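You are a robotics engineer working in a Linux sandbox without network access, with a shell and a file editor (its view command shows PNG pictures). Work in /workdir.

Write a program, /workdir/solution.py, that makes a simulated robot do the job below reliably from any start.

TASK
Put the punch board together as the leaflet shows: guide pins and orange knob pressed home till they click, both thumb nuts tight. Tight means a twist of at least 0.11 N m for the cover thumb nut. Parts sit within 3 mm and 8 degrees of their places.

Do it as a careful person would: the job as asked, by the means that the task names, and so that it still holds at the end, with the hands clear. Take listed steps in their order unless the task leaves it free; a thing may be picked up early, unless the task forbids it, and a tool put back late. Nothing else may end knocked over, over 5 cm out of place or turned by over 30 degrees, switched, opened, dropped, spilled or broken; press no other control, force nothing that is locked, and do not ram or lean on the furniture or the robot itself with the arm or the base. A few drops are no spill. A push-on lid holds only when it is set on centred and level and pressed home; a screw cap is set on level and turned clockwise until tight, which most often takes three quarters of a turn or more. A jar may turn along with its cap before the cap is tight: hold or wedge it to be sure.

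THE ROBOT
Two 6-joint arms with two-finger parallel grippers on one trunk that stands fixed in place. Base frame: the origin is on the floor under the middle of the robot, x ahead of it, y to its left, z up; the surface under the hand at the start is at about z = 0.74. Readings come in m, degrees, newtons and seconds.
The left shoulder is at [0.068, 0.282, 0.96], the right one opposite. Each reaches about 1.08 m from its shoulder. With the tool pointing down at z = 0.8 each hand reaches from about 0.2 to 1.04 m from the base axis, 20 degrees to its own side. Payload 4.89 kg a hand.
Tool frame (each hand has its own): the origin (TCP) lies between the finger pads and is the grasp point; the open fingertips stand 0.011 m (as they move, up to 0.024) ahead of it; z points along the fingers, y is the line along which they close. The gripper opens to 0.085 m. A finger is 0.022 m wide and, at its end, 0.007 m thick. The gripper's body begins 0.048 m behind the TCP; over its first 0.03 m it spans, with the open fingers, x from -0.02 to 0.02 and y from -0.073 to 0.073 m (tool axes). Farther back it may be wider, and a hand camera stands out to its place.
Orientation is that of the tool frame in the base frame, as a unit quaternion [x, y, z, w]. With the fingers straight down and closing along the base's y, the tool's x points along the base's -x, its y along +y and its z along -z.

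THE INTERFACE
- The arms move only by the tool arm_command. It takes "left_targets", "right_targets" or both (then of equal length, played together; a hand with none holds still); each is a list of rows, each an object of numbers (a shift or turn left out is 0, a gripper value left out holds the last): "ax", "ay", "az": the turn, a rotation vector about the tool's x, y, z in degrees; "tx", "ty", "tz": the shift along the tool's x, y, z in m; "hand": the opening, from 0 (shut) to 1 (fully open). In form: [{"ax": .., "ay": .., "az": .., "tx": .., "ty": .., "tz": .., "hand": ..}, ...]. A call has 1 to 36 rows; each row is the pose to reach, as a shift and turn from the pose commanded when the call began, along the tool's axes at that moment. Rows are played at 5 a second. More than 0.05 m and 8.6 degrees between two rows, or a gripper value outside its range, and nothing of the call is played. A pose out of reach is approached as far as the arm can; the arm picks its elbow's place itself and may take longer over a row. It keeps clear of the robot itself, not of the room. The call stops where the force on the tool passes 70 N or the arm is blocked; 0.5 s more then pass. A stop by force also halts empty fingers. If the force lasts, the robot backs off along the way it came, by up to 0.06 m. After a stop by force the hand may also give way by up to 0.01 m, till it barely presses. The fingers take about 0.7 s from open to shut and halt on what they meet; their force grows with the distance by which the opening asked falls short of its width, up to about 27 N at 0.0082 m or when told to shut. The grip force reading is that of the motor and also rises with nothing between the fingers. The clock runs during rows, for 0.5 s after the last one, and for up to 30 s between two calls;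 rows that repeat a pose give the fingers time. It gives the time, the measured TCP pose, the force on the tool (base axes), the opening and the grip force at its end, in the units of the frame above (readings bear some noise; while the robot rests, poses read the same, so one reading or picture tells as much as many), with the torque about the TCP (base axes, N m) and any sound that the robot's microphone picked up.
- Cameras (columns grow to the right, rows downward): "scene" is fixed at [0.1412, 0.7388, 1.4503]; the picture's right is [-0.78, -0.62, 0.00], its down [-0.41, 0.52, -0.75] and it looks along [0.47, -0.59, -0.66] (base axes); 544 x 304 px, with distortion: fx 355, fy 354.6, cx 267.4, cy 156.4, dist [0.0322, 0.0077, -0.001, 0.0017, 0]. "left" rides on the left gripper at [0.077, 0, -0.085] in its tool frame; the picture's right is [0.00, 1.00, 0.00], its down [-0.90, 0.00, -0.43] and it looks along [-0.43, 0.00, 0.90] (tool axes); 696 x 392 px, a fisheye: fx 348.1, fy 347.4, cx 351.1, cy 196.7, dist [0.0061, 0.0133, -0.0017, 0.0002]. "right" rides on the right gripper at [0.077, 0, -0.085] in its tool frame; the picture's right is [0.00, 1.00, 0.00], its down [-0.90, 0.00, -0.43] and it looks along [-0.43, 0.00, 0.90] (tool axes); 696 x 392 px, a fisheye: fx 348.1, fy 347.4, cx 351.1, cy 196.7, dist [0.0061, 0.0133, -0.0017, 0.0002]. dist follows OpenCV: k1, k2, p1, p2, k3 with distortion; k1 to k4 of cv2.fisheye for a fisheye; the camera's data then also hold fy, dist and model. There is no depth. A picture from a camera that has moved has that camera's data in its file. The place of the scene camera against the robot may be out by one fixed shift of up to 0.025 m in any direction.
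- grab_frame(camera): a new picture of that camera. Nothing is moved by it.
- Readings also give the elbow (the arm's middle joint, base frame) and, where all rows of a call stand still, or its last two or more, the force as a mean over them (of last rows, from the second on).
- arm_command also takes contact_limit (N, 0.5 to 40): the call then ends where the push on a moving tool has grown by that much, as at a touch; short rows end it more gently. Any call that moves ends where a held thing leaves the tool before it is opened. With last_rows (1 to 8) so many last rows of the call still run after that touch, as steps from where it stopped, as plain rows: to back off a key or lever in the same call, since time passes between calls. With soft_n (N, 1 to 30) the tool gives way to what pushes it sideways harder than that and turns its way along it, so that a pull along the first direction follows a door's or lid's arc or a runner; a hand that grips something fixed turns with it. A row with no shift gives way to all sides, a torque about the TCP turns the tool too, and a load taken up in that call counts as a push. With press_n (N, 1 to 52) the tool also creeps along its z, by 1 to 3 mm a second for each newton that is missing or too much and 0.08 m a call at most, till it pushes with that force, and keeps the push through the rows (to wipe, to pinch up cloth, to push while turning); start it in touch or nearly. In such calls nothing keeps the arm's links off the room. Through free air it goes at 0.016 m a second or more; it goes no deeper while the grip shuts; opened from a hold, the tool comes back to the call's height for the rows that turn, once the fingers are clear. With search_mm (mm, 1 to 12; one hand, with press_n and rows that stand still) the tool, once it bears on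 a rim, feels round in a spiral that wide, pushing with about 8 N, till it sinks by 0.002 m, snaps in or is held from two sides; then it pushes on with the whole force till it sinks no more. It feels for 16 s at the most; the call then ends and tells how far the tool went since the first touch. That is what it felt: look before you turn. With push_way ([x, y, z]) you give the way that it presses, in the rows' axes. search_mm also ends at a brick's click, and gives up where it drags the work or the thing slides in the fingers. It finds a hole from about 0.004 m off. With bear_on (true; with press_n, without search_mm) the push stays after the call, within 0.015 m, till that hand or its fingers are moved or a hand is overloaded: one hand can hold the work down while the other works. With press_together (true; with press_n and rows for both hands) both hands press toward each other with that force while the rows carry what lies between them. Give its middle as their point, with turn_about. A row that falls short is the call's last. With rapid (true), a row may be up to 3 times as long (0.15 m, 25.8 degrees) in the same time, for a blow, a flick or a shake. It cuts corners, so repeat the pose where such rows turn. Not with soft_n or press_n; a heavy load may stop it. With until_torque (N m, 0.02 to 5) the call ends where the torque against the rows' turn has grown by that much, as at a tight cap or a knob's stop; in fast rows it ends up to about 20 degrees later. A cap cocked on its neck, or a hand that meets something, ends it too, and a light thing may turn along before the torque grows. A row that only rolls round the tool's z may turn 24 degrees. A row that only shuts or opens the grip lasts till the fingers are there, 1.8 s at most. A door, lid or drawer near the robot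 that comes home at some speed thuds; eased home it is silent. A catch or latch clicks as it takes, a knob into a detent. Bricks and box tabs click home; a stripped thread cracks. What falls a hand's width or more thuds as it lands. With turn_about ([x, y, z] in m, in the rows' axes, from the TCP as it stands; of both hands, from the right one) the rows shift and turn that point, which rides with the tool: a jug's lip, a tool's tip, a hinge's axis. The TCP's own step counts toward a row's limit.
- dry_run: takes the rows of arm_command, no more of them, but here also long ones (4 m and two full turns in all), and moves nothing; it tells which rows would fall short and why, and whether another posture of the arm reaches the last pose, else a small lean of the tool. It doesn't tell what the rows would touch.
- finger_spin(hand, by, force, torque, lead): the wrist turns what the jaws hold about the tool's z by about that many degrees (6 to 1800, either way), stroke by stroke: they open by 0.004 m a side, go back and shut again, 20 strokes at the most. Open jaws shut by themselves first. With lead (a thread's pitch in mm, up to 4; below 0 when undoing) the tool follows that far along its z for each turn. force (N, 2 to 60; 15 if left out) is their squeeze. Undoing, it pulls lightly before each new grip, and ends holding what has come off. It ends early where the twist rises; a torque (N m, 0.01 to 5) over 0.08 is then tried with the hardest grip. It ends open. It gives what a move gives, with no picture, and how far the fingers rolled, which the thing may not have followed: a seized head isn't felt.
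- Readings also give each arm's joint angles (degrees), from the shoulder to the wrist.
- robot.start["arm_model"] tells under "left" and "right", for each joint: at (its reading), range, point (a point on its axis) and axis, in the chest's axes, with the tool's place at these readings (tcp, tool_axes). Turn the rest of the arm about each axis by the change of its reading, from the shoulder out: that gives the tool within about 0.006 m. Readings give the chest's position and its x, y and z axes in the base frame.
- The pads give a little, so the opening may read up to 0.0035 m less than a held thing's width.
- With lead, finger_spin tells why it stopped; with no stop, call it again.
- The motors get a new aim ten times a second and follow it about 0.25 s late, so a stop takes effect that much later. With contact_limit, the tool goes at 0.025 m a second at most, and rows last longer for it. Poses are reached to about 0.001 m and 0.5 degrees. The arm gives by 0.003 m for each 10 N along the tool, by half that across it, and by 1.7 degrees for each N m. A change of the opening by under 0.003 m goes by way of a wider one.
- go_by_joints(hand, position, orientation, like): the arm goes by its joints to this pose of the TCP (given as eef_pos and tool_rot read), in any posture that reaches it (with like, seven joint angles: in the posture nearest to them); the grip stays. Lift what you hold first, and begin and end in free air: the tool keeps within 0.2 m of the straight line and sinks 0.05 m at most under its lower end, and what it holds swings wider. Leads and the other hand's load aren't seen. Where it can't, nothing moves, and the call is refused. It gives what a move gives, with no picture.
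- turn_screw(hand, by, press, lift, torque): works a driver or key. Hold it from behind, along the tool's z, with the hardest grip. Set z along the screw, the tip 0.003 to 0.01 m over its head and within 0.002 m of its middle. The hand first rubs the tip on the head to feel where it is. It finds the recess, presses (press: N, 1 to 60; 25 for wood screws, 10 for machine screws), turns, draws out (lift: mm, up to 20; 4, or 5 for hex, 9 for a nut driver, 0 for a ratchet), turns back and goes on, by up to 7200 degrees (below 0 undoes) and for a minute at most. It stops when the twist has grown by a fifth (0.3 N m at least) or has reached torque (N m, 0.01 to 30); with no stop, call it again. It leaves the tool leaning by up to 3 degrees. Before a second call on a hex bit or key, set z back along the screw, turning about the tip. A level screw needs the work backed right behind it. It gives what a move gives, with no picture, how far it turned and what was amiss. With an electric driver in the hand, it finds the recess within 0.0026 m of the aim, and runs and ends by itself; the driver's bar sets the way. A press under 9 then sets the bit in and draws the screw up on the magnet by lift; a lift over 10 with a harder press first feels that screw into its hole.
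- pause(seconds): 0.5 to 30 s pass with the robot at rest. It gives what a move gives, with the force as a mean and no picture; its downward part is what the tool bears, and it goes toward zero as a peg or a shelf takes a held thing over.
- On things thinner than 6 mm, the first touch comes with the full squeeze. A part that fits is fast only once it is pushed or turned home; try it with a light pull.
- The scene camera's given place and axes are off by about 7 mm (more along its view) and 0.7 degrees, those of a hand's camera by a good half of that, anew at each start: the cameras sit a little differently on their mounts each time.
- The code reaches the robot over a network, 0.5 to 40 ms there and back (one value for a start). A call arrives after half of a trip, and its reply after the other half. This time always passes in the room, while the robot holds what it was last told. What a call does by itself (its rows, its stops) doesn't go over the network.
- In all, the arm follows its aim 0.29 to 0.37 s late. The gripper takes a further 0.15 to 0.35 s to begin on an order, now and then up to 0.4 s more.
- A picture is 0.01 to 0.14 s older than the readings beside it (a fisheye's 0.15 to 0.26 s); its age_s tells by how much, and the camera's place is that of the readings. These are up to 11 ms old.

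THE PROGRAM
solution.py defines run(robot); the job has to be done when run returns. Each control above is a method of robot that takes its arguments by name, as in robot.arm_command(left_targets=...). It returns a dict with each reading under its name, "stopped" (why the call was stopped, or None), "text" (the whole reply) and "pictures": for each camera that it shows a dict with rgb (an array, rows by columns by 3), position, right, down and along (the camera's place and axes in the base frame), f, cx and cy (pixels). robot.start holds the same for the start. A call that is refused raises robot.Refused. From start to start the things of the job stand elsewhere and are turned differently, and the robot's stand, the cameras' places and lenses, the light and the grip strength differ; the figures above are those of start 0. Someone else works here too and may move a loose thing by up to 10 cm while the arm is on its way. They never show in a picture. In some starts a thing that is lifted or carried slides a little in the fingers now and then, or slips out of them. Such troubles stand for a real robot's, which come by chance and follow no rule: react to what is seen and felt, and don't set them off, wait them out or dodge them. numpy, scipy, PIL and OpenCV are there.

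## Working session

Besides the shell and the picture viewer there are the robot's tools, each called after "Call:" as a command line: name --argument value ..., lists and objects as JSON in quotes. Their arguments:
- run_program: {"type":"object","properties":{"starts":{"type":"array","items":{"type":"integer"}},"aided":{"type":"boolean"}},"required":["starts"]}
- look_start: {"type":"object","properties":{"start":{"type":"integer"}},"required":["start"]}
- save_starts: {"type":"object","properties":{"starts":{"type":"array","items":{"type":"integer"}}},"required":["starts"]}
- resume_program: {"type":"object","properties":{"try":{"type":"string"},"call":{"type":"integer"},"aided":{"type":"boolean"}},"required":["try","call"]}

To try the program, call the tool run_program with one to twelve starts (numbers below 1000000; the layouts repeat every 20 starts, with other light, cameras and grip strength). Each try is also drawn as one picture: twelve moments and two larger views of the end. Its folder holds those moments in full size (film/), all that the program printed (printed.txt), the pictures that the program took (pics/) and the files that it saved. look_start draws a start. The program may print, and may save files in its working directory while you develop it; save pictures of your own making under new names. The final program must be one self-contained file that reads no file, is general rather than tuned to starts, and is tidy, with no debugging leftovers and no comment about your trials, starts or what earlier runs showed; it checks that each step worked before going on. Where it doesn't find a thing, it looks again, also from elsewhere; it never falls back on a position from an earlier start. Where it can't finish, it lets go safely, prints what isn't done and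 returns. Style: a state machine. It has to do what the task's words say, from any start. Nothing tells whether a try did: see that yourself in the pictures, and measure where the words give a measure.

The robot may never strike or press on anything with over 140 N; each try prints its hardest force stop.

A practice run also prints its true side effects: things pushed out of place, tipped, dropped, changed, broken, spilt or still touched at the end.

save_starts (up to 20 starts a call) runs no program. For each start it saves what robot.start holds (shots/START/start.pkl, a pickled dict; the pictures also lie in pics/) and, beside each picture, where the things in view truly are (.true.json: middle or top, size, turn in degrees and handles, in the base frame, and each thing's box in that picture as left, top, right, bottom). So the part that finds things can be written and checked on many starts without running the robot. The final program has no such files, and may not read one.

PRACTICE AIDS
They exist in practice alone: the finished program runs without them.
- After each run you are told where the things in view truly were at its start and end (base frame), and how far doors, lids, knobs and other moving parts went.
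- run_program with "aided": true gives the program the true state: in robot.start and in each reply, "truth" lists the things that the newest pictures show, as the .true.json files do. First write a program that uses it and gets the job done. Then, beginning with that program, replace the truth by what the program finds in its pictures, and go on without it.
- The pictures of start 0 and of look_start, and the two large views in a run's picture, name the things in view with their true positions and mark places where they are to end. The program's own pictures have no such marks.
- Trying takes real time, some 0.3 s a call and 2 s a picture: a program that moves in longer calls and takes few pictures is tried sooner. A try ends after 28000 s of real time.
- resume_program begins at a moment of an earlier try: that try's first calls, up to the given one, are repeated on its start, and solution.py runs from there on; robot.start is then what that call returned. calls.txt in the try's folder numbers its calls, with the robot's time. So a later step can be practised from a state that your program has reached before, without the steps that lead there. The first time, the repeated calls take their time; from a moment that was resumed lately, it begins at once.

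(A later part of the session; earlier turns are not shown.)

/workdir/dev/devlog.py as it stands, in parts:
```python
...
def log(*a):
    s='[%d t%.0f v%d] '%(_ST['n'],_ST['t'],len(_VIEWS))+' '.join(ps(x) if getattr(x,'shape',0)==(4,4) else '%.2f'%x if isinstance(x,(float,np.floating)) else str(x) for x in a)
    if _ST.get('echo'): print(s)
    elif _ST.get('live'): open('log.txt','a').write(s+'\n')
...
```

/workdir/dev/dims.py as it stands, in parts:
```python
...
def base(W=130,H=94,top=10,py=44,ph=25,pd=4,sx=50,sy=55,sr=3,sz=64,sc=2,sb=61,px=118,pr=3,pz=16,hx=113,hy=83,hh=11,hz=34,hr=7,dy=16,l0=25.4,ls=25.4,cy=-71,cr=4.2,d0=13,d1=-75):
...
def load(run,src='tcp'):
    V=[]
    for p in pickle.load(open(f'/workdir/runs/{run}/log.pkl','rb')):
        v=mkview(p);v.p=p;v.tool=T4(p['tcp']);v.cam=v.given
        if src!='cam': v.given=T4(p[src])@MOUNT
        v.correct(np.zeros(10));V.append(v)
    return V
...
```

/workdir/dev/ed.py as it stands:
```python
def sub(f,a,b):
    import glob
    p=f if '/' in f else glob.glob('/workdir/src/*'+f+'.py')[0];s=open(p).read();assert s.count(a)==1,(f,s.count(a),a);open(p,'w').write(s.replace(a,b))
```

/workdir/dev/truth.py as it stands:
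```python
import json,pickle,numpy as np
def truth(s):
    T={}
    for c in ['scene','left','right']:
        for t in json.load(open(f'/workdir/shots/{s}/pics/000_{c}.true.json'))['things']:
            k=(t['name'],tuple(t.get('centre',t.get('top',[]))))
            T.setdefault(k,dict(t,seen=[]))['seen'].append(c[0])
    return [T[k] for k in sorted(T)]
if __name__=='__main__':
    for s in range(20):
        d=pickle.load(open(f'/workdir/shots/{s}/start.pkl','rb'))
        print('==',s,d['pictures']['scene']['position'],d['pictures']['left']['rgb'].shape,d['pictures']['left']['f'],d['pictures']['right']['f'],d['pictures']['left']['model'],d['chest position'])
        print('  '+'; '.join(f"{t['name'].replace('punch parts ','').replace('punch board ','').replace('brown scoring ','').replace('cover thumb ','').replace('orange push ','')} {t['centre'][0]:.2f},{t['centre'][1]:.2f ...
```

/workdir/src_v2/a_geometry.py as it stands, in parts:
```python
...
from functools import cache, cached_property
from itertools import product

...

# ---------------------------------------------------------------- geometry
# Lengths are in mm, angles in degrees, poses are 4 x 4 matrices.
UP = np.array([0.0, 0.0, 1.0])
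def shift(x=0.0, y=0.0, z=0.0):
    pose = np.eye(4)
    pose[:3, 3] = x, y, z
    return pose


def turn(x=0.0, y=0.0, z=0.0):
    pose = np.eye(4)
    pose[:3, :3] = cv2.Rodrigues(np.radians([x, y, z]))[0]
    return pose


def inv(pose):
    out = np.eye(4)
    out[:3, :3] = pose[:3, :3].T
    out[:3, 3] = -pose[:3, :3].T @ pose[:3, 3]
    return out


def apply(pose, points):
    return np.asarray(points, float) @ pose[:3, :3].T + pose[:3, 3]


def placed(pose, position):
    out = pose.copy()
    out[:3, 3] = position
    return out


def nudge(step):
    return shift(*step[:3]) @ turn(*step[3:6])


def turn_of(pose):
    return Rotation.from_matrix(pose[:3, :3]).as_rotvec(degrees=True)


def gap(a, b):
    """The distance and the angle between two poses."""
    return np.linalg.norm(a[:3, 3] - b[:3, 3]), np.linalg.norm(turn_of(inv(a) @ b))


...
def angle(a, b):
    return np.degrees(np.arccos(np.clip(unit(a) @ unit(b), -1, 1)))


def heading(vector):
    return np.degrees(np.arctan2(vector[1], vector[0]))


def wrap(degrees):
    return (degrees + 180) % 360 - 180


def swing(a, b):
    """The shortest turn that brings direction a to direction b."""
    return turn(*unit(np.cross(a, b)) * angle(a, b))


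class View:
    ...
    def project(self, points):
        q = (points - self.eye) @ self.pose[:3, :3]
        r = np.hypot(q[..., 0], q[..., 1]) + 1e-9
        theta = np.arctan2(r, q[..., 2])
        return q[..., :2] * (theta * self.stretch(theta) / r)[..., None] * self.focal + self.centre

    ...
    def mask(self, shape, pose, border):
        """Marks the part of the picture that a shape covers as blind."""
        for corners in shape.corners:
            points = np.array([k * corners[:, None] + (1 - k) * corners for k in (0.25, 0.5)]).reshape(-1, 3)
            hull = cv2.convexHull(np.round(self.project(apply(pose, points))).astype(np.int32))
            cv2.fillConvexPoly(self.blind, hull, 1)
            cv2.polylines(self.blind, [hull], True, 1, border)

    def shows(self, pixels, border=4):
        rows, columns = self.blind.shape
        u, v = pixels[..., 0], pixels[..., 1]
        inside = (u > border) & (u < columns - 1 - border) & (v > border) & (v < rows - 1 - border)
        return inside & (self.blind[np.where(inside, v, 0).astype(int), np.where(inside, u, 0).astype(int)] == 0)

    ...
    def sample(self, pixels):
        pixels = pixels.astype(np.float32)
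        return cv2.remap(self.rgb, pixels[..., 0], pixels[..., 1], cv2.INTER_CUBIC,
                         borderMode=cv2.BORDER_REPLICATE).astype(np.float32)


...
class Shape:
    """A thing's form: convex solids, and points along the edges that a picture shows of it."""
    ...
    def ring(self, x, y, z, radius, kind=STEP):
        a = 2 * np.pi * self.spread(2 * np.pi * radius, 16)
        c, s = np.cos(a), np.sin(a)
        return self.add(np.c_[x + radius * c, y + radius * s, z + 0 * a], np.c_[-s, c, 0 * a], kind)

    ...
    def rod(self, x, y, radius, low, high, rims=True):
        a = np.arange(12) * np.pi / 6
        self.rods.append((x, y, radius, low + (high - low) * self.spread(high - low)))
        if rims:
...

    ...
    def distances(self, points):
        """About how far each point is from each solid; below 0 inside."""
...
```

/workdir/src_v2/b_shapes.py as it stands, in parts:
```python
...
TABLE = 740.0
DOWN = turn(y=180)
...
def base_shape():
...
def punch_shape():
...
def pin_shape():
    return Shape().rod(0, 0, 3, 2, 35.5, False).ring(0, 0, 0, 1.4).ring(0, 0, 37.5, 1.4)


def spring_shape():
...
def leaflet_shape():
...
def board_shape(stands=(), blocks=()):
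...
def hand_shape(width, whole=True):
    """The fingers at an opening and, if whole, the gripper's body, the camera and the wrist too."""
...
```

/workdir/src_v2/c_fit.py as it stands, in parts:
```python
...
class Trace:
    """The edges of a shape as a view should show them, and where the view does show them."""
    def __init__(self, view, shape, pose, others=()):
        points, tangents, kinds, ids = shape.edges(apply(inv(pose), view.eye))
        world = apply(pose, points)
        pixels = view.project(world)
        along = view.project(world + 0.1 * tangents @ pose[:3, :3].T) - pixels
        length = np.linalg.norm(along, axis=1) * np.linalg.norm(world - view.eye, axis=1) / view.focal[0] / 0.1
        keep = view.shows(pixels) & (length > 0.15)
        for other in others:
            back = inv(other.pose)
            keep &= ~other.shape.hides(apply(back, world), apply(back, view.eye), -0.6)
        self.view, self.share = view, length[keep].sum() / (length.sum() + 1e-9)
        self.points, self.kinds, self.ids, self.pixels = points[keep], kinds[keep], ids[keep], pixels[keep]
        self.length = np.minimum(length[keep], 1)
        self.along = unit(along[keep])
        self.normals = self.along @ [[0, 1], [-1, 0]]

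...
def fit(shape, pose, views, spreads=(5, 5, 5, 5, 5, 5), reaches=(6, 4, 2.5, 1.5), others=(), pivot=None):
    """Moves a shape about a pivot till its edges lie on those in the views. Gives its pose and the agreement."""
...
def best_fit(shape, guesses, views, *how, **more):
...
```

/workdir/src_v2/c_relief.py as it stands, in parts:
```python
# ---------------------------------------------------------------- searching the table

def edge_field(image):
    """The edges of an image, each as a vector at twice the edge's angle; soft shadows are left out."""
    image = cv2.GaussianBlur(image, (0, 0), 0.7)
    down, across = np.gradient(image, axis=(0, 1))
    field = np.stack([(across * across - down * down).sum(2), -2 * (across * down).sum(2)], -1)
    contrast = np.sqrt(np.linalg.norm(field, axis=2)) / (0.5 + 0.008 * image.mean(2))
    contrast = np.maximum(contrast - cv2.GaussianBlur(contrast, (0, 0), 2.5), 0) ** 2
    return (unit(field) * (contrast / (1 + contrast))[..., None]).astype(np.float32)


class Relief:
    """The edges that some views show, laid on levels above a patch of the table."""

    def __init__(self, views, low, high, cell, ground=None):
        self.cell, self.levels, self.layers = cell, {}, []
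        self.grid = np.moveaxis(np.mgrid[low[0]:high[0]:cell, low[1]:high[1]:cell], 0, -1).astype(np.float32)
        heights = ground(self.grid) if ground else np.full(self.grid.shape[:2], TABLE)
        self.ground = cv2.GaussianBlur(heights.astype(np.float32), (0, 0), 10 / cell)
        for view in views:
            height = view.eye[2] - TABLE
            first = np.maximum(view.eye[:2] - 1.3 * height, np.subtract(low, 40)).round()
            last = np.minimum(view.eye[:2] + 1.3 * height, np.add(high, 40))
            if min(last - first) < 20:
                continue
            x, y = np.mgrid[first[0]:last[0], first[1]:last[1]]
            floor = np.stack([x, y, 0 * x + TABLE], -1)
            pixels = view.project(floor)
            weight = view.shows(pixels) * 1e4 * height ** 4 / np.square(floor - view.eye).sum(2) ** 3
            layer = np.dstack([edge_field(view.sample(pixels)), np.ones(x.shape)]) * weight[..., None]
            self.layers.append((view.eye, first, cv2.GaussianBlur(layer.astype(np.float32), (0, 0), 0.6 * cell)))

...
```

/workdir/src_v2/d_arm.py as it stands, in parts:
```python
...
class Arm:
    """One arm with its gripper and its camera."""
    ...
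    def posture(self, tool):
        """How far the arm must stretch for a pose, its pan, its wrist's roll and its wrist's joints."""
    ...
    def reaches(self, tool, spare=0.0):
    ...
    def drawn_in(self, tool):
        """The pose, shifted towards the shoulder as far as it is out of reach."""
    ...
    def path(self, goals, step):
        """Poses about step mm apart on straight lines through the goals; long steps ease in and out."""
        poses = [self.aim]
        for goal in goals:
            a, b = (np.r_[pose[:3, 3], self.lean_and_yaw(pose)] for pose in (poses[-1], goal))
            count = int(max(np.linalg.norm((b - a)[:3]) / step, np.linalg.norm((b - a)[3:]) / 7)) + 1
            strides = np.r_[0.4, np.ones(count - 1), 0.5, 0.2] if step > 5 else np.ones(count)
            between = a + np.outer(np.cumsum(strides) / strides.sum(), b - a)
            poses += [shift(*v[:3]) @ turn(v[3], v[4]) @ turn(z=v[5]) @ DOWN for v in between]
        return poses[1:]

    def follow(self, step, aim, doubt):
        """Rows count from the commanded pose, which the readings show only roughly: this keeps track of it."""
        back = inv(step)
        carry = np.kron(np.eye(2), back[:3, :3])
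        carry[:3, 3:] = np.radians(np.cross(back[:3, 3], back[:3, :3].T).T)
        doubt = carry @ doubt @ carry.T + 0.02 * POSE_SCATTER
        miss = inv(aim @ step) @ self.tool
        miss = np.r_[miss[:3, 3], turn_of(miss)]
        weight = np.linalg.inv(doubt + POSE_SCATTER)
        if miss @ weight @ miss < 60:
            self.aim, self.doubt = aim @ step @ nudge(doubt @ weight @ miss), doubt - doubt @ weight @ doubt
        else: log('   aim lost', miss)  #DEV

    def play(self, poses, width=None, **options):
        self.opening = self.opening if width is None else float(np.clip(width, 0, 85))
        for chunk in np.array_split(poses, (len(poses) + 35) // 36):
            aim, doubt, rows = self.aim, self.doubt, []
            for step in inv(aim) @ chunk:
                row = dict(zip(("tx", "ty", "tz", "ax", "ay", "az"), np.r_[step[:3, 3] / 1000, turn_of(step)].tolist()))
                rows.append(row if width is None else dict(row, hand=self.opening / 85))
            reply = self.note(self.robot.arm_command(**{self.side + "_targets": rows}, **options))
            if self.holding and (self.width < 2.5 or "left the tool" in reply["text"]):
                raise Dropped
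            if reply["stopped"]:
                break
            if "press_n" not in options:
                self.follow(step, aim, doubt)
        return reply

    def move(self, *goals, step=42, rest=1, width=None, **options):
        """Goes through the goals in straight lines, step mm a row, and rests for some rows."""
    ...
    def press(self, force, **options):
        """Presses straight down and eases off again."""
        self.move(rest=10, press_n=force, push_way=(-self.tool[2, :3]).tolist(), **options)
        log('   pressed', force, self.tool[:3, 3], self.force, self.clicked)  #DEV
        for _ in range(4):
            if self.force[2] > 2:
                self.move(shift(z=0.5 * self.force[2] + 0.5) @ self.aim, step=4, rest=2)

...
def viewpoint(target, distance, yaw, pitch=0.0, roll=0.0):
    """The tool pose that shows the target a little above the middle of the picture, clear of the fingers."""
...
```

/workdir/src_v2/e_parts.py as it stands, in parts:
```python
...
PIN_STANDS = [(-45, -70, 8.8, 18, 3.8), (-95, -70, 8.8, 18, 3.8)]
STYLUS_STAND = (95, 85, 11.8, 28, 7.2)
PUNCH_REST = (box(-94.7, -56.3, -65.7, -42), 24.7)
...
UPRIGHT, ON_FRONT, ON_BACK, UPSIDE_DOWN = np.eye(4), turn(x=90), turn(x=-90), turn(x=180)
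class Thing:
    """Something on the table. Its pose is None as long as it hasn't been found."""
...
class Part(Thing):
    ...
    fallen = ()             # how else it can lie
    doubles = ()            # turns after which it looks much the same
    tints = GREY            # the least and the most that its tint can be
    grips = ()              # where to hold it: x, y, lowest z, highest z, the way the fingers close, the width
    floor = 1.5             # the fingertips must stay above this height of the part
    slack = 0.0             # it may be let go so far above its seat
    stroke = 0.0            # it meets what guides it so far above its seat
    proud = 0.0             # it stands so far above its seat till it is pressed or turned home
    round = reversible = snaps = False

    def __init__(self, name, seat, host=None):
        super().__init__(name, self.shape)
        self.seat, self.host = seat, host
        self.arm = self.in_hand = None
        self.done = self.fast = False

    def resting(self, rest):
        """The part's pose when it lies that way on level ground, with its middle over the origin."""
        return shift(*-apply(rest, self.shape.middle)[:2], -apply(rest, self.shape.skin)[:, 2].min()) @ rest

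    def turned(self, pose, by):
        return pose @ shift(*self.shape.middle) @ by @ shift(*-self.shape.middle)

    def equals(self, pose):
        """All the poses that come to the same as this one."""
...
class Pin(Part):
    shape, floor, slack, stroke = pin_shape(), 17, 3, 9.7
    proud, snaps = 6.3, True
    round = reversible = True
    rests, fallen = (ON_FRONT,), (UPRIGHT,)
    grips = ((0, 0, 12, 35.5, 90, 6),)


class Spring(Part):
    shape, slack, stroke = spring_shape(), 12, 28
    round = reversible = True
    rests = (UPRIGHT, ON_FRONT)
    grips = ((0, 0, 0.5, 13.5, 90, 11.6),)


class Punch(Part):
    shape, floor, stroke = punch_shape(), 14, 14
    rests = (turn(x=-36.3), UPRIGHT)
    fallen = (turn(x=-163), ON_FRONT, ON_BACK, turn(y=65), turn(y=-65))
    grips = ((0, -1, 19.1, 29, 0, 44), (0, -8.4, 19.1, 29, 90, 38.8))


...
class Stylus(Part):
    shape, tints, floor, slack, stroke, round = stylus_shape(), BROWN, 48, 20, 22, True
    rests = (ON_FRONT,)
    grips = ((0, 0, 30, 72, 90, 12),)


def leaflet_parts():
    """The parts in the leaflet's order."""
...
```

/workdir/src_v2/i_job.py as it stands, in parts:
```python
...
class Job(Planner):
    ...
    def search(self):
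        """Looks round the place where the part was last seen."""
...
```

```bash
cd /workdir && cat dev/det.py dev/plans.py; cat > tmp/a.py <<'E'
exec(open('dev/env.py').read())
for s in range(20):
    T={}
    for f in glob.glob(f'shots/{s}/**/*.true.json',recursive=True):
        j=json.load(open(f));j=j if isinstance(j,list) else j.get('things',j)
        for t in j: T[t['name']]=t
    p,b=T.get('notch punch'),T.get('second punch parts board')
    if p and b and p['tilt']<20:
        B=shift(*np.array(b['centre'][:2])*1000,740)@turn(z=b['yaw']);print(s,apply(inv(B),np.array(p['centre'])*1000),wrap(p['yaw']-b['yaw']),p['tilt'])
    elif p: print(s,p['tilt'],end='; ')
print(Punch.shape.middle)
E
python3 tmp/a.py
```

```text
exec(open('dev/env.py').read());cv2.setNumThreads(1)
KEY={'die':'die b','spring':'spring','notch':'notch','inch':'inch f','centim':'centim','head':'head','thumb':'thumb','knob':'knob','pin':'guide','stylus':'stylus'}
for s in (SETS[int(sys.argv[1])::2] if len(sys.argv)<3 else map(int,sys.argv[2:])):
    V,T=dataset(s);t0=time.time();c=Finder(Fake(s));b=[t for t in T if 'base' in t['name']][0];c.base.pose=shift(b['centre'][0]*1000,b['centre'][1]*1000,740)@turn(z=b['yaw'])
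    _ST['echo']=1;print('==',s);c.find_leaflet(V);[c.find_board(b,V) for b in c.boards];t1=time.time();c.find_parts(c.parts,V);o=[]
    for p in c.parts:
        k=[KEY[k] for k in KEY if k in p.name][0];tr=[t for t in T if k in t['name']]
        if p.pose is None: o.append(f'{p.name} MISSING {[t["centre"] for t in tr]}');continue
        K=apply(p.pose,p.shape.skin);m=p.middle;t=min(tr,key=lambda t:np.linalg.norm(np.array(t['centre'])*1000-m));d=np.linalg.norm(np.array(t['centre'])*1000-m);tilt=angle(p.pose[:3,2],UP)
        if d>2 or abs(tilt-t['tilt'])>4: o.append('%s d%.1f tilt %d/%d'%(p.name,d,tilt,t['tilt']))
    print('RES',s,round(t1-t0),round(time.time()-t1),o,flush=True)
exec(open('dev/env.py').read())
W=pickle.load(open('tmp/worlds.pkl','rb'))
for s in (SETS[int(sys.argv[1])::2] if len(sys.argv)<3 else map(int,sys.argv[2:])):
    j=Job(Fake(s));t0=time.time();o=[]
    for t in [j.base,j.leaflet,*j.boards,*j.parts]: t.pose=W[s][t.name]
    for p in j.parts:
        if isinstance(p,Spring) and p.pose[2,2]>.7: p.pose=shift(*p.middle[:2],j.ground(p.middle[None])[0])
        r=p.name.split()[-1]+':'
        for _ in range(3):
            q=j.plan_to_seat(p);direct=q.arm
            if not direct: q=j.plan_to_table(p)
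            if not q.arm: r+='NONE';break
            r+='%s%.0f/%.0f(%.1f)'%(q.arm.side[0],angle((q.source@q.hold)[:3,2],-UP),angle((q.target@q.hold)[:3,2],-UP),q.cost);p.pose=q.target
            if direct: break
            r+='>[%d,%d]'%tuple(p.middle[:2])
        p.pose=j.seat_of(p);o.append(r)
    print(s,round(time.time()-t0),' '.join(o),flush=True)
0 [-119.  -72.   24.] -131.0 0
1 36; 2 36; 3 36; 4 36; 5 36; 6 36; 7 36; 8 36; 9 36; 10 36; 11 36; 12 36; 13 36; 14 36; 15 36; 16 36; 17 36; 18 36; 19 36; [ 0.   -8.4  17.75]
```

```bash
cd /workdir && cat > tmp/e.py <<'E'
exec(open('dev/ed.py').read())
# geometry
sub('geometry','''    def shows(self, pixels, border=4):''','''    def mask_edges(self, trace, pose, length):
        """Marks the edges of a known thing as blind, so that they aren't taken for those of another."""
        ends = [self.project(apply(pose, trace.points + way * length * trace.tangents)) for way in (-0.5, 0.5)]
        cv2.polylines(self.blind, list(np.round(np.stack(ends, 1)).astype(np.int32)), False, 1, 2)

    def shows(self, pixels, border=4):''')
sub('geometry','''def wrap(degrees):''','''def about(point, motion):
    return shift(*point) @ motion @ shift(*-np.asarray(point))


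def wrap(degrees):''')
sub('c_fit','''        self.points, self.kinds, self.ids, self.pixels = points[keep], kinds[keep], ids[keep], pixels[keep]
        self.length = np.minimum(length[keep], 1)
''','''        self.points, self.tangents, self.kinds, self.ids = points[keep], tangents[keep], kinds[keep], ids[keep]
        self.pixels, self.length = pixels[keep], np.minimum(length[keep], 1)
''')
sub('shapes','Shape().rod(0, 0, 3, 2, 35.5, False).ring(0, 0, 0, 1.4).ring(0, 0, 37.5, 1.4)','Shape().rod(0, 0, 3, 2, 35.5, False).ring(0, 0, 0.4, 2.2).ring(0, 0, 37.1, 2.2)')
# arm
sub('arm','''            strides = np.r_[0.4, np.ones(count - 1), 0.5, 0.2] if step > 5 else np.ones(count)''','''            strides = np.r_[0.4, np.ones(count - 1), 0.5, 0.2] if step > 16 else np.ones(count)''')
sub('arm','''    def follow(self, step, aim, doubt):
        """Rows count from the commanded pose, which the readings show only roughly: this keeps track of it."""
        back = inv(step)
''','''    def follow(self, start, end, doubt):
        """Rows count from the commanded pose, which the readings show only roughly: this keeps track of it."""
        back = inv(end) @ start
''')
sub('arm','miss = inv(aim @ step) @ self.tool','miss = inv(end) @ self.tool')
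sub('arm','self.aim, self.doubt = aim @ step @ nudge(','self.aim, self.doubt = end @ nudge(')
sub('arm','self.follow(step, aim, doubt)','self.follow(aim, chunk[-1], doubt)')
sub('arm','shift(z=0.5 * self.force[2] + 0.5)','shift(z=0.35 * self.force[2] + 0.6)')
# relief
sub('relief','''# ---------------------------------------------------------------- searching the table

''','''# ---------------------------------------------------------------- searching the table

class Terrain:
    """The height of the table and of the things on it, which are made wider by a margin, or narrower."""

    def __init__(self, things, margin=0):
        heights = np.full((1400, 1800), TABLE, np.float32)
        solids = [apply(thing.pose, corners) for thing in things for corners in thing.shape.corners]
        for corners in sorted(solids, key=lambda corners: corners[:, 2].max()):
            outline = cv2.convexHull(np.stack(self.cells(corners)[::-1], -1))
            cv2.fillConvexPoly(heights, outline, corners[:, 2].max())
        disc = cv2.getStructuringElement(cv2.MORPH_ELLIPSE, (2 * abs(margin) + 1,) * 2)
        self.heights = cv2.dilate(heights, disc) if margin > 0 else cv2.erode(heights, disc)

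    @staticmethod
    def cells(points):
        return np.int32(np.clip(points[..., 0] + 0.5, 0, 1399)), np.int32(np.clip(points[..., 1] + 900.5, 0, 1799))

    def under(self, points):
        return self.heights[self.cells(points)]

    def clearance(self, points):
        return (points[:, 2] - self.under(points)).min()


''')
sub('relief','''    def __init__(self, views, low, high, cell, ground=None):''','''    def __init__(self, views, low, high, cell, things=()):''')
sub('relief','''        heights = ground(self.grid) if ground else np.full(self.grid.shape[:2], TABLE)
        self.ground = cv2.GaussianBlur(heights.astype(np.float32), (0, 0), 10 / cell)
''','''        heights = np.minimum(Terrain(things).under(self.grid), TABLE + 60)
        plates = np.minimum(heights, TABLE + 10)
        self.ground = heights - plates + cv2.GaussianBlur(plates, (0, 0), 10 / cell)
''')
# parts
sub('parts','''    rests, fallen = (ON_FRONT,), (UPRIGHT,)
''','''    rests = (UPRIGHT, ON_FRONT)
''')
sub('parts','''    round = reversible = snaps = False
''','''    wobbly = False          # what guides it gives way
    round = reversible = snaps = False
''')
sub('parts','''        self.done = self.fast = False

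''','''        self.done = self.fast = False
        self.not_at = []

    @property
    def leaning(self):
        """All the ways in which it can lie when it leans on something."""
        return [turn(x=tilt) @ turn(z=spin) for tilt in range(20, 180, 24)
                for spin in np.arange(0, 1 if self.round else 350, 28 / np.sin(np.radians(tilt)))]

''')
sub('parts','''        return pose @ shift(*self.shape.middle) @ by @ shift(*-self.shape.middle)''','''        return pose @ about(self.shape.middle, by)''')
sub('parts','''    shape, slack, stroke = spring_shape(), 12, 28
    round = reversible = True''','''    shape, slack, stroke = spring_shape(), 12, 28
    round = reversible = wobbly = True''')
sub('parts','''    shape, floor, stroke = punch_shape(), 14, 14''','''    shape, floor, stroke, wobbly = punch_shape(), 14, 14, True''')
sub('parts','''    rests = (ON_FRONT,)
    grips = ((0, 0, 30''','''    rests = (ON_FRONT, UPRIGHT)
    grips = ((0, 0, 30''')
E
python3 tmp/e.py
cat > src/f_cell.py <<'E'
# ---------------------------------------------------------------- moving about the table

CRUISE = TABLE + 170


class Cell:
    """The two arms, and what is known of the things on the table."""

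    def __init__(self, robot):
        self.robot = robot
        self.arms = [Arm(robot, "left"), Arm(robot, "right")]
        self.base = Thing("base", base_shape())
        self.leaflet = Thing("leaflet", leaflet_shape())
        self.boards = [Thing("board with the pins", board_shape(PIN_STANDS)),
                       Thing("board with the stylus", board_shape([STYLUS_STAND], [PUNCH_REST]))]
        self.parts = leaflet_parts()
        self.held = None

    def things(self, *but):
        everything = [self.base, self.leaflet, *self.boards, *self.parts]
        return [thing for thing in everything if thing.pose is not None and thing not in (self.held, *but)]

    def terrain(self, part, margin=0):
        """The terrain without the part."""
        return Terrain(self.things(part, self.leaflet), margin)

    def bodies(self, arm, tool, width):
        """The shapes and poses of the hand and of what it holds."""
        hand = [(hand_shape(round(width)), tool)]
        return hand + [(self.held.shape, tool @ self.held.in_hand)] if arm.holding else hand

    def clearances(self, arm, tool, width, *but):
        """How much room the hand, the wrist and what the hand holds have towards each solid near them."""
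        room, joints = [], arm.posture(tool)[3]
        for shape, pose in self.bodies(arm, tool, width):
            room.append([apply(pose, shape.skin)[:, 2].min() - TABLE])
            for thing in self.things(*but):
                there = inv(pose) @ thing.pose
                if shape.distances(apply(there, [thing.shape.middle])).min() < thing.shape.radius + 40:
                    room.append(thing.shape.distances(apply(inv(there), shape.skin)).min(0))
                    room.append(shape.distances(apply(there, thing.shape.skin)).min(0))
        room.append([thing.shape.distances(apply(inv(thing.pose), joints)).min() - 70 for thing in self.things(*but)])
        return np.concatenate(room)

    def travel(self, arm, goal, width=None):
        """Takes the hand to a pose in free air, over and round what is in the way. The other arm makes room."""
        for other in self.arms:
            if other is not arm and goal is not arm.home and gap(other.tool, other.home)[0] > 20:
                self.travel(other, other.home)

        def above(pose, farthest=np.inf):
            x, y, z = pose[:3, 3]
            return arm.drawn_in(placed(pose, (min(x, farthest), y, max(z, CRUISE))))

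        def room(route):
            widest = max(arm.width, width or 0)
            return min(min(self.clearances(arm, pose, widest).min(), 30 if arm.reaches(pose, -4) else 5)
                       for pose in arm.path(route, 25)[2:])

        routes = [[goal], [above(arm.aim), above(goal), goal],
                  [above(arm.aim), above(arm.aim, 650), above(goal, 650), above(goal), goal]]
        routes = [[b for a, b in zip([arm.aim] + route, route) if b is goal or gap(a, b)[0] > 1 < gap(b, goal)[0]]
                  for route in routes]
        route = next((route for route in routes if room(route) > 25), None) or max(routes, key=room)
        arm.move(*route, step=24 if arm.holding else 42, rest=2, width=width)

    def low_route(self, arm, goal, bow, terrain):
        """Poses close above the terrain on a line, bowed to one side, that ends over the goal. Gives its cost too."""
        poses = np.array([arm.aim, *arm.path([placed(goal, (*goal[:2, 3], arm.aim[2, 3]))], 13)])
        count = np.arange(len(poses))
        aside = bow * np.cross(UP, (goal - arm.aim)[:3, 3])
        poses[:, :3, 3] += np.outer(np.sin(np.pi * count / count[-1]), aside)
        skin = np.vstack([apply(pose, shape.skin) for shape, pose in self.bodies(arm, np.eye(4), arm.width)])
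        lowest = np.array([pose[2, 3] + 11 - terrain.clearance(apply(pose, skin)) for pose in poses])
        lowest[[0, -1]] = np.maximum(lowest[[0, -1]], (arm.aim[2, 3], goal[2, 3]))
        poses[:, 2, 3] = (lowest - 14 * np.maximum(np.abs(count - count[:, None]) - 0.5, 0)).max(1)
        outwards = min(poses[[0, -1], 0, 3]) - poses[:, 0, 3].min()
        beyond = sum(not arm.reaches(pose, -4) for pose in poses)
        return (poses[:, 2, 3].mean() + 10 * abs(bow) + 0.3 * outwards + 20 * beyond), poses

    def convey(self, arm, goal):
        """Takes what the hand holds to a pose over the goal, slowly and low, so that it can't fall far."""
        terrain = self.terrain(self.held, 12)
        routes = [self.low_route(arm, goal, bow, terrain) for bow in (0, 0.12, -0.12, 0.25, -0.25, 0.4, -0.4)]
        for _, poses in sorted(routes, key=lambda route: route[0]):
            route = [arm.drawn_in(pose) for pose in poses]
            log('   route', len(route), np.array([p[2, 3] for p in route[::3]]).round(), min(self.clearances(arm, pose, arm.width).min() for pose in route))  #DEV
            if all(self.clearances(arm, pose, arm.width).min() > 6 for pose in route):
                arm.move(route[0], step=8, rest=0)
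                return arm.move(*route[1:], step=16, rest=2)
        return self.travel(arm, arm.drawn_in(shift(z=40) @ goal))

    def look(self, arm, target, distance, yaw, pitch=0.0, roll=0.0):
        """A view of the target; yaw counts from the arm's own way to it. The hand leans as its reach demands."""
        frame = shift(*target) @ turn(z=heading(target - arm.shoulder))
        for farther, lean in product((0, 40, 90, 150), (0, 6, -6, 12, -12, 18, -20, 24, 32, 40)):
            tool = frame @ turn(y=-lean) @ viewpoint(np.zeros(3), distance + farther, yaw, pitch, roll)
            width = None if arm.holding else 85
            if arm.reaches(tool, 15) and self.clearances(arm, tool, width or arm.width).min() > 28:
                self.travel(arm, tool, width)
                return [arm.view()]
        return []

    def nearer_arm(self, point):
        return min(self.arms, key=lambda arm: np.linalg.norm(point - arm.shoulder))

    def look_over(self, target, distance, yaw=0.0, arm=None):
        """Two views of the target, from either side."""
        arm = arm or self.nearer_arm(target)
        return [view for roll in (22, -22) for view in self.look(arm, target, distance, yaw, 0, roll)]

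    def sweep(self, offset):
        """Views of all the table within reach; each offset gives other viewpoints."""
        views = []
        for arm in self.arms:
            stops = [(610 - 0.4 * offset, -20), (760 - 0.4 * offset, -15), (885, 10)]
            for y in (490 + offset, 280 + offset, 80 + offset):
                for x, pitch in stops:
                    self.travel(arm, arm.drawn_in(shift(x, y * arm.sign, TABLE + 195) @ turn(y=-pitch) @ DOWN), 85)
                    views.append(arm.view())
                stops.reverse()
        return views


E
cat > src/g_find.py <<'E'
# ---------------------------------------------------------------- finding things

LEVEL = (5, 5, 0.01, 0.01, 0.01, 5)
LOOSE = (5, 5, 5, 12, 12, 12)
NEAR = (4, 2.5, 1.5)
SEEN = 0.48


def best_views(views, point, count):
    """The views that show a point from nearest and most from above."""
    round_it = np.array([(0, 0), (7, 0), (-7, 0), (0, 7), (0, -7)])
    showing = [view for view in views if view.shows(view.project(point) + round_it, 15).sum() > 2]
    return sorted(showing, key=lambda view: np.square(view.eye - point).sum() / (view.eye - point)[2])[:count]


def tint(shape, pose, views):
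    """A shape's colour against the table's: the logs of red / green, of green / blue and of the brightness."""
    inside = apply(pose, np.vstack([k * c + (1 - k) * c.mean(0) for c in shape.corners for k in (0.35, 0.7)]))
    colours = [np.zeros(3)]
    for view in views:
        pixels = view.project(inside)
        colours.append(np.log((view.sample(pixels[None])[0][view.shows(pixels)] + 8) / (view.grey + 8)))
    red, green, blue = np.vstack(colours).mean(0)
    return np.array([red - green, green - blue, green])


class Finder(Cell):
    """Finds the things in views of the table."""

    def guess_base(self, views):
        return Relief(views, (400, -400), (1100, 400), 3).search(self.base.shape, UPRIGHT, 3)

    def follow_base(self, views):
        """Moves the base and what is built on it to where the views show it. Tells whether they do."""
        hiding = [part for part in self.parts if part.pose is not None]
        views = best_views(views, self.base.middle, 6) or views
        pose, score = fit(self.base.shape, self.base.pose, views, LEVEL, others=hiding)
        if score < 0.66:
            anew = best_fit(self.base.shape, self.guess_base(views), views, LEVEL, others=hiding)
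            pose, score = anew if anew[1] > score + 0.1 else (pose, score)
        log('base', pose, score)  #DEV
        if score > SEEN:
            self.move_base(pose @ inv(self.base.pose))
        return score > SEEN

    def move_base(self, motion):
        motion = nudge(np.r_[motion[:3, 3], turn_of(motion)])
        for thing in (self.base, *(part for part in self.parts if part.done)):
            thing.pose = motion @ thing.pose

    def find_leaflet(self, views):
        shape, (x, y) = self.leaflet.shape, self.base.pose[:2, 3]
        relief, fits = Relief(views, (x + 80, y - 300), (x + 400, y + 300), 4), [(None, 0.3)]
        for guess in relief.search(shape, shift(z=5) @ turn(z=-90) @ turn(x=60), 3, 80):
            near = best_views(views, guess[:3, 3], 6)
            pose = fit(shape, guess, near, LEVEL)[0]
            fits.append(best_fit(shape, [pose @ shift(x=x) for x in range(-96, 97, 8)], near, LEVEL, (8, 4, 2)))
        self.leaflet.pose = max(fits, key=lambda f: f[1])[0]
        log('leaflet', *max(fits, key=lambda f: f[1]))  #DEV

    def find_board(self, board, views):
        guesses = Relief(views, (400, -700), (1100, 700), 4).search(board_shape(), UPRIGHT, 3, 180)
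        fits = [best_fit(board.shape, (pose, pose @ turn(z=180)), best_views(views, pose[:3, 3], 6), LEVEL)
                for pose in guesses]
        pose, score = max(fits, key=lambda f: f[1], default=(None, 0.0))
        log(board.name, pose, score)  #DEV
        if score > 0.58:
            board.pose = pose

    def mask_known(self, views):
        """Makes the views blind to the leaflet and to the edges of the base, the boards and what is built."""
        fixed = [thing for thing in self.things(self.leaflet) if thing not in self.parts or thing.done]
        for view in views:
            for thing, trace in [(thing, Trace(view, thing.shape, thing.pose, fixed)) for thing in fixed]:
                view.mask_edges(trace, thing.pose, thing.shape.spacing)
            if self.leaflet.pose is not None:
                view.mask(self.leaflet.shape, self.leaflet.pose, 1)
        return views

    def lies_free(self, part, pose, terrain):
        """Whether the part could lie there: on something, and not within something."""
        middle, skin = apply(pose, [part.shape.middle]), apply(pose, part.shape.skin)
        return (skin[:, 2].min() > TABLE - 7 and terrain.clearance(skin) < 12 and
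                all(thing.shape.distances(apply(inv(thing.pose), middle)).min() > 1.5 for thing in self.things(part)
                    if thing.shape.radius > part.shape.radius - 1))

    def around(self, part, point, distance=90):
        """The things that may hide a part."""
        return [thing for thing in self.things(part, self.leaflet)
                if thing.shape.distances(apply(inv(thing.pose), [point])).min() < distance]

    def recognise(self, part, pose, views):
        """The pose near this one that fits the views best, and how well; 0 if the colour is another."""
        middle = apply(pose, part.shape.middle)
        others = self.around(part, middle, 40)

        def best_of(*guesses):
            return best_fit(part.shape, guesses, views, LOOSE, others=others)

        pose, score = best_of(pose, *(part.turned(pose, by) for by in part.doubles))
        if score > 0.25:
            steps = np.vstack([np.diag([0, 0, 4, 14, 14, 0])[2:5] * way for way in (1, -1)])
            pose, score = best_of(pose, *(about(middle, nudge(step)) @ pose for step in steps))
            pose, score = best_of(pose, *(part.turned(pose, by) for by in part.doubles))
        colour = tint(part.shape, pose, views)
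        shown = sum(Trace(view, part.shape, pose, others).share for view in views)
        doubts = sum(np.linalg.norm(apply(pose, part.shape.middle) - place) < 8 for place in part.not_at)
        log('   rec', part.name, pose, score, colour, shown, doubts)  #DEV
        return pose, (score * min(1, shown) - 0.06 * doubts) * np.all((part.tints[0] < colour) & (colour < part.tints[1]))

    def find_in_stand(self, part, views):
        for board, stands, kind in zip(self.boards, (PIN_STANDS, [STYLUS_STAND]), (Pin, Stylus)):
            for stand in stands if isinstance(part, kind) and board.pose is not None else ():
                pose = board.pose @ shift(*stand[:2], 6)
                if all(gap(pose, other.pose)[0] > 10 for other in self.things(part)):
                    near = best_views(views, apply(pose, part.shape.middle), 5)
                    pose, score = fit(part.shape, pose, near, (1, 1, 0.3, 2, 2, 1), NEAR, [board], pose)
                    log('   stand', part.name, pose, score)  #DEV
                    if score > 0.3 + 0.1 * len(part.not_at):
                        return pose
        return None

    def find_lying(self, part, views, relief):
        best, best_score, terrain = None, SEEN, self.terrain(part, 2)
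        for rests, count, enough in ((part.rests, 5, 0.65), (part.fallen, 5, 0.58), (part.leaning, 2, 0)):
            fits = []
            for rest in rests:
                guesses = relief.search(part.shape, part.resting(rest), 60, 0 if part.round and rest is UPRIGHT else 360)
                for pose in islice((pose for pose in guesses if self.lies_free(part, pose, terrain)), count):
                    near = best_views(views, apply(pose, part.shape.middle), 4)
                    fits.append((*fit(part.shape, pose, near, LOOSE), near))
            for pose, score, near in sorted(fits, key=lambda f: -f[1])[:5]:
                if score > best_score - 0.15:
                    pose, score = self.recognise(part, pose, near)
                    if score > best_score and self.lies_free(part, pose, terrain):
                        best, best_score = pose, score
            if best_score > enough:
                break
        log('found', part.name, best, best_score)  #DEV
        return best

    def find_parts(self, parts, views, low=(0, -780), high=(1180, 780)):
        for part in parts:
            part.pose = None
        front = min(thing.pose[0, 3] for thing in self.things(self.leaflet, *self.parts)) - 230
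        relief = Relief(self.mask_known(views), (max(low[0], front), low[1]), high, 1.5, self.things(self.leaflet))
        for part in parts:
            part.pose = self.find_in_stand(part, views)
        for part in sorted(parts, key=lambda part: -part.shape.radius):
            if part.pose is None:
                part.pose = self.find_lying(part, views, relief)

    def laid_flat(self, part, pose, views):
        """The best fit among the poses near this one in which the part rests on level ground."""
        middle, small = apply(pose, part.shape.middle), part.shape.radius < 11
        spun = pose @ turn(z=heading(pose[2, :2]) - 90) if part.round else pose
        ground = np.median(self.terrain(part).under(apply(pose, part.shape.skin)))
        offsets = ((0, 0), (1.8, 0), (-0.9, 1.6), (-0.9, -1.6)) if small else ((0, 0),)
        guesses = []
        for rest in part.rests + part.fallen:
            up = spun[:3, :3] @ rest[2, :3]
            up = -up if part.reversible and up[2] < 0 else up
            if small or angle(up, UP) < 20:
                flat = about(middle, swing(up, UP)) @ spun
                flat = shift(z=ground - apply(flat, part.shape.skin)[:, 2].min()) @ flat
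                yaws = range(0, 180, 20) if small and rest is not UPRIGHT else (0,)
                guesses += [shift(*by) @ about(middle, turn(z=yaw)) @ flat for by in offsets for yaw in yaws]
        return best_fit(part.shape, guesses, views, LEVEL, NEAR, self.around(part, middle, 40))

    def measure(self, part, views):
        """The part's pose, how well the views show it, and whether it lies flat."""
        pose, score = self.recognise(part, part.pose, views)
        flat, flat_score = self.laid_flat(part, pose, views)
        skin = apply(pose, part.shape.skin)
        level = self.terrain(part, 1).under(skin).max() - self.terrain(part, -1).under(skin).min() < 1
        log('   flat', flat, flat_score, level)  #DEV
        if flat is not None and flat_score > score - (0.2 if level else 0.06):
            return flat, score, True
        return pose, score, False


E
sed -i 's/from itertools import product/from itertools import islice, product/' src/a_geometry.py
```

```text
(no output)
```

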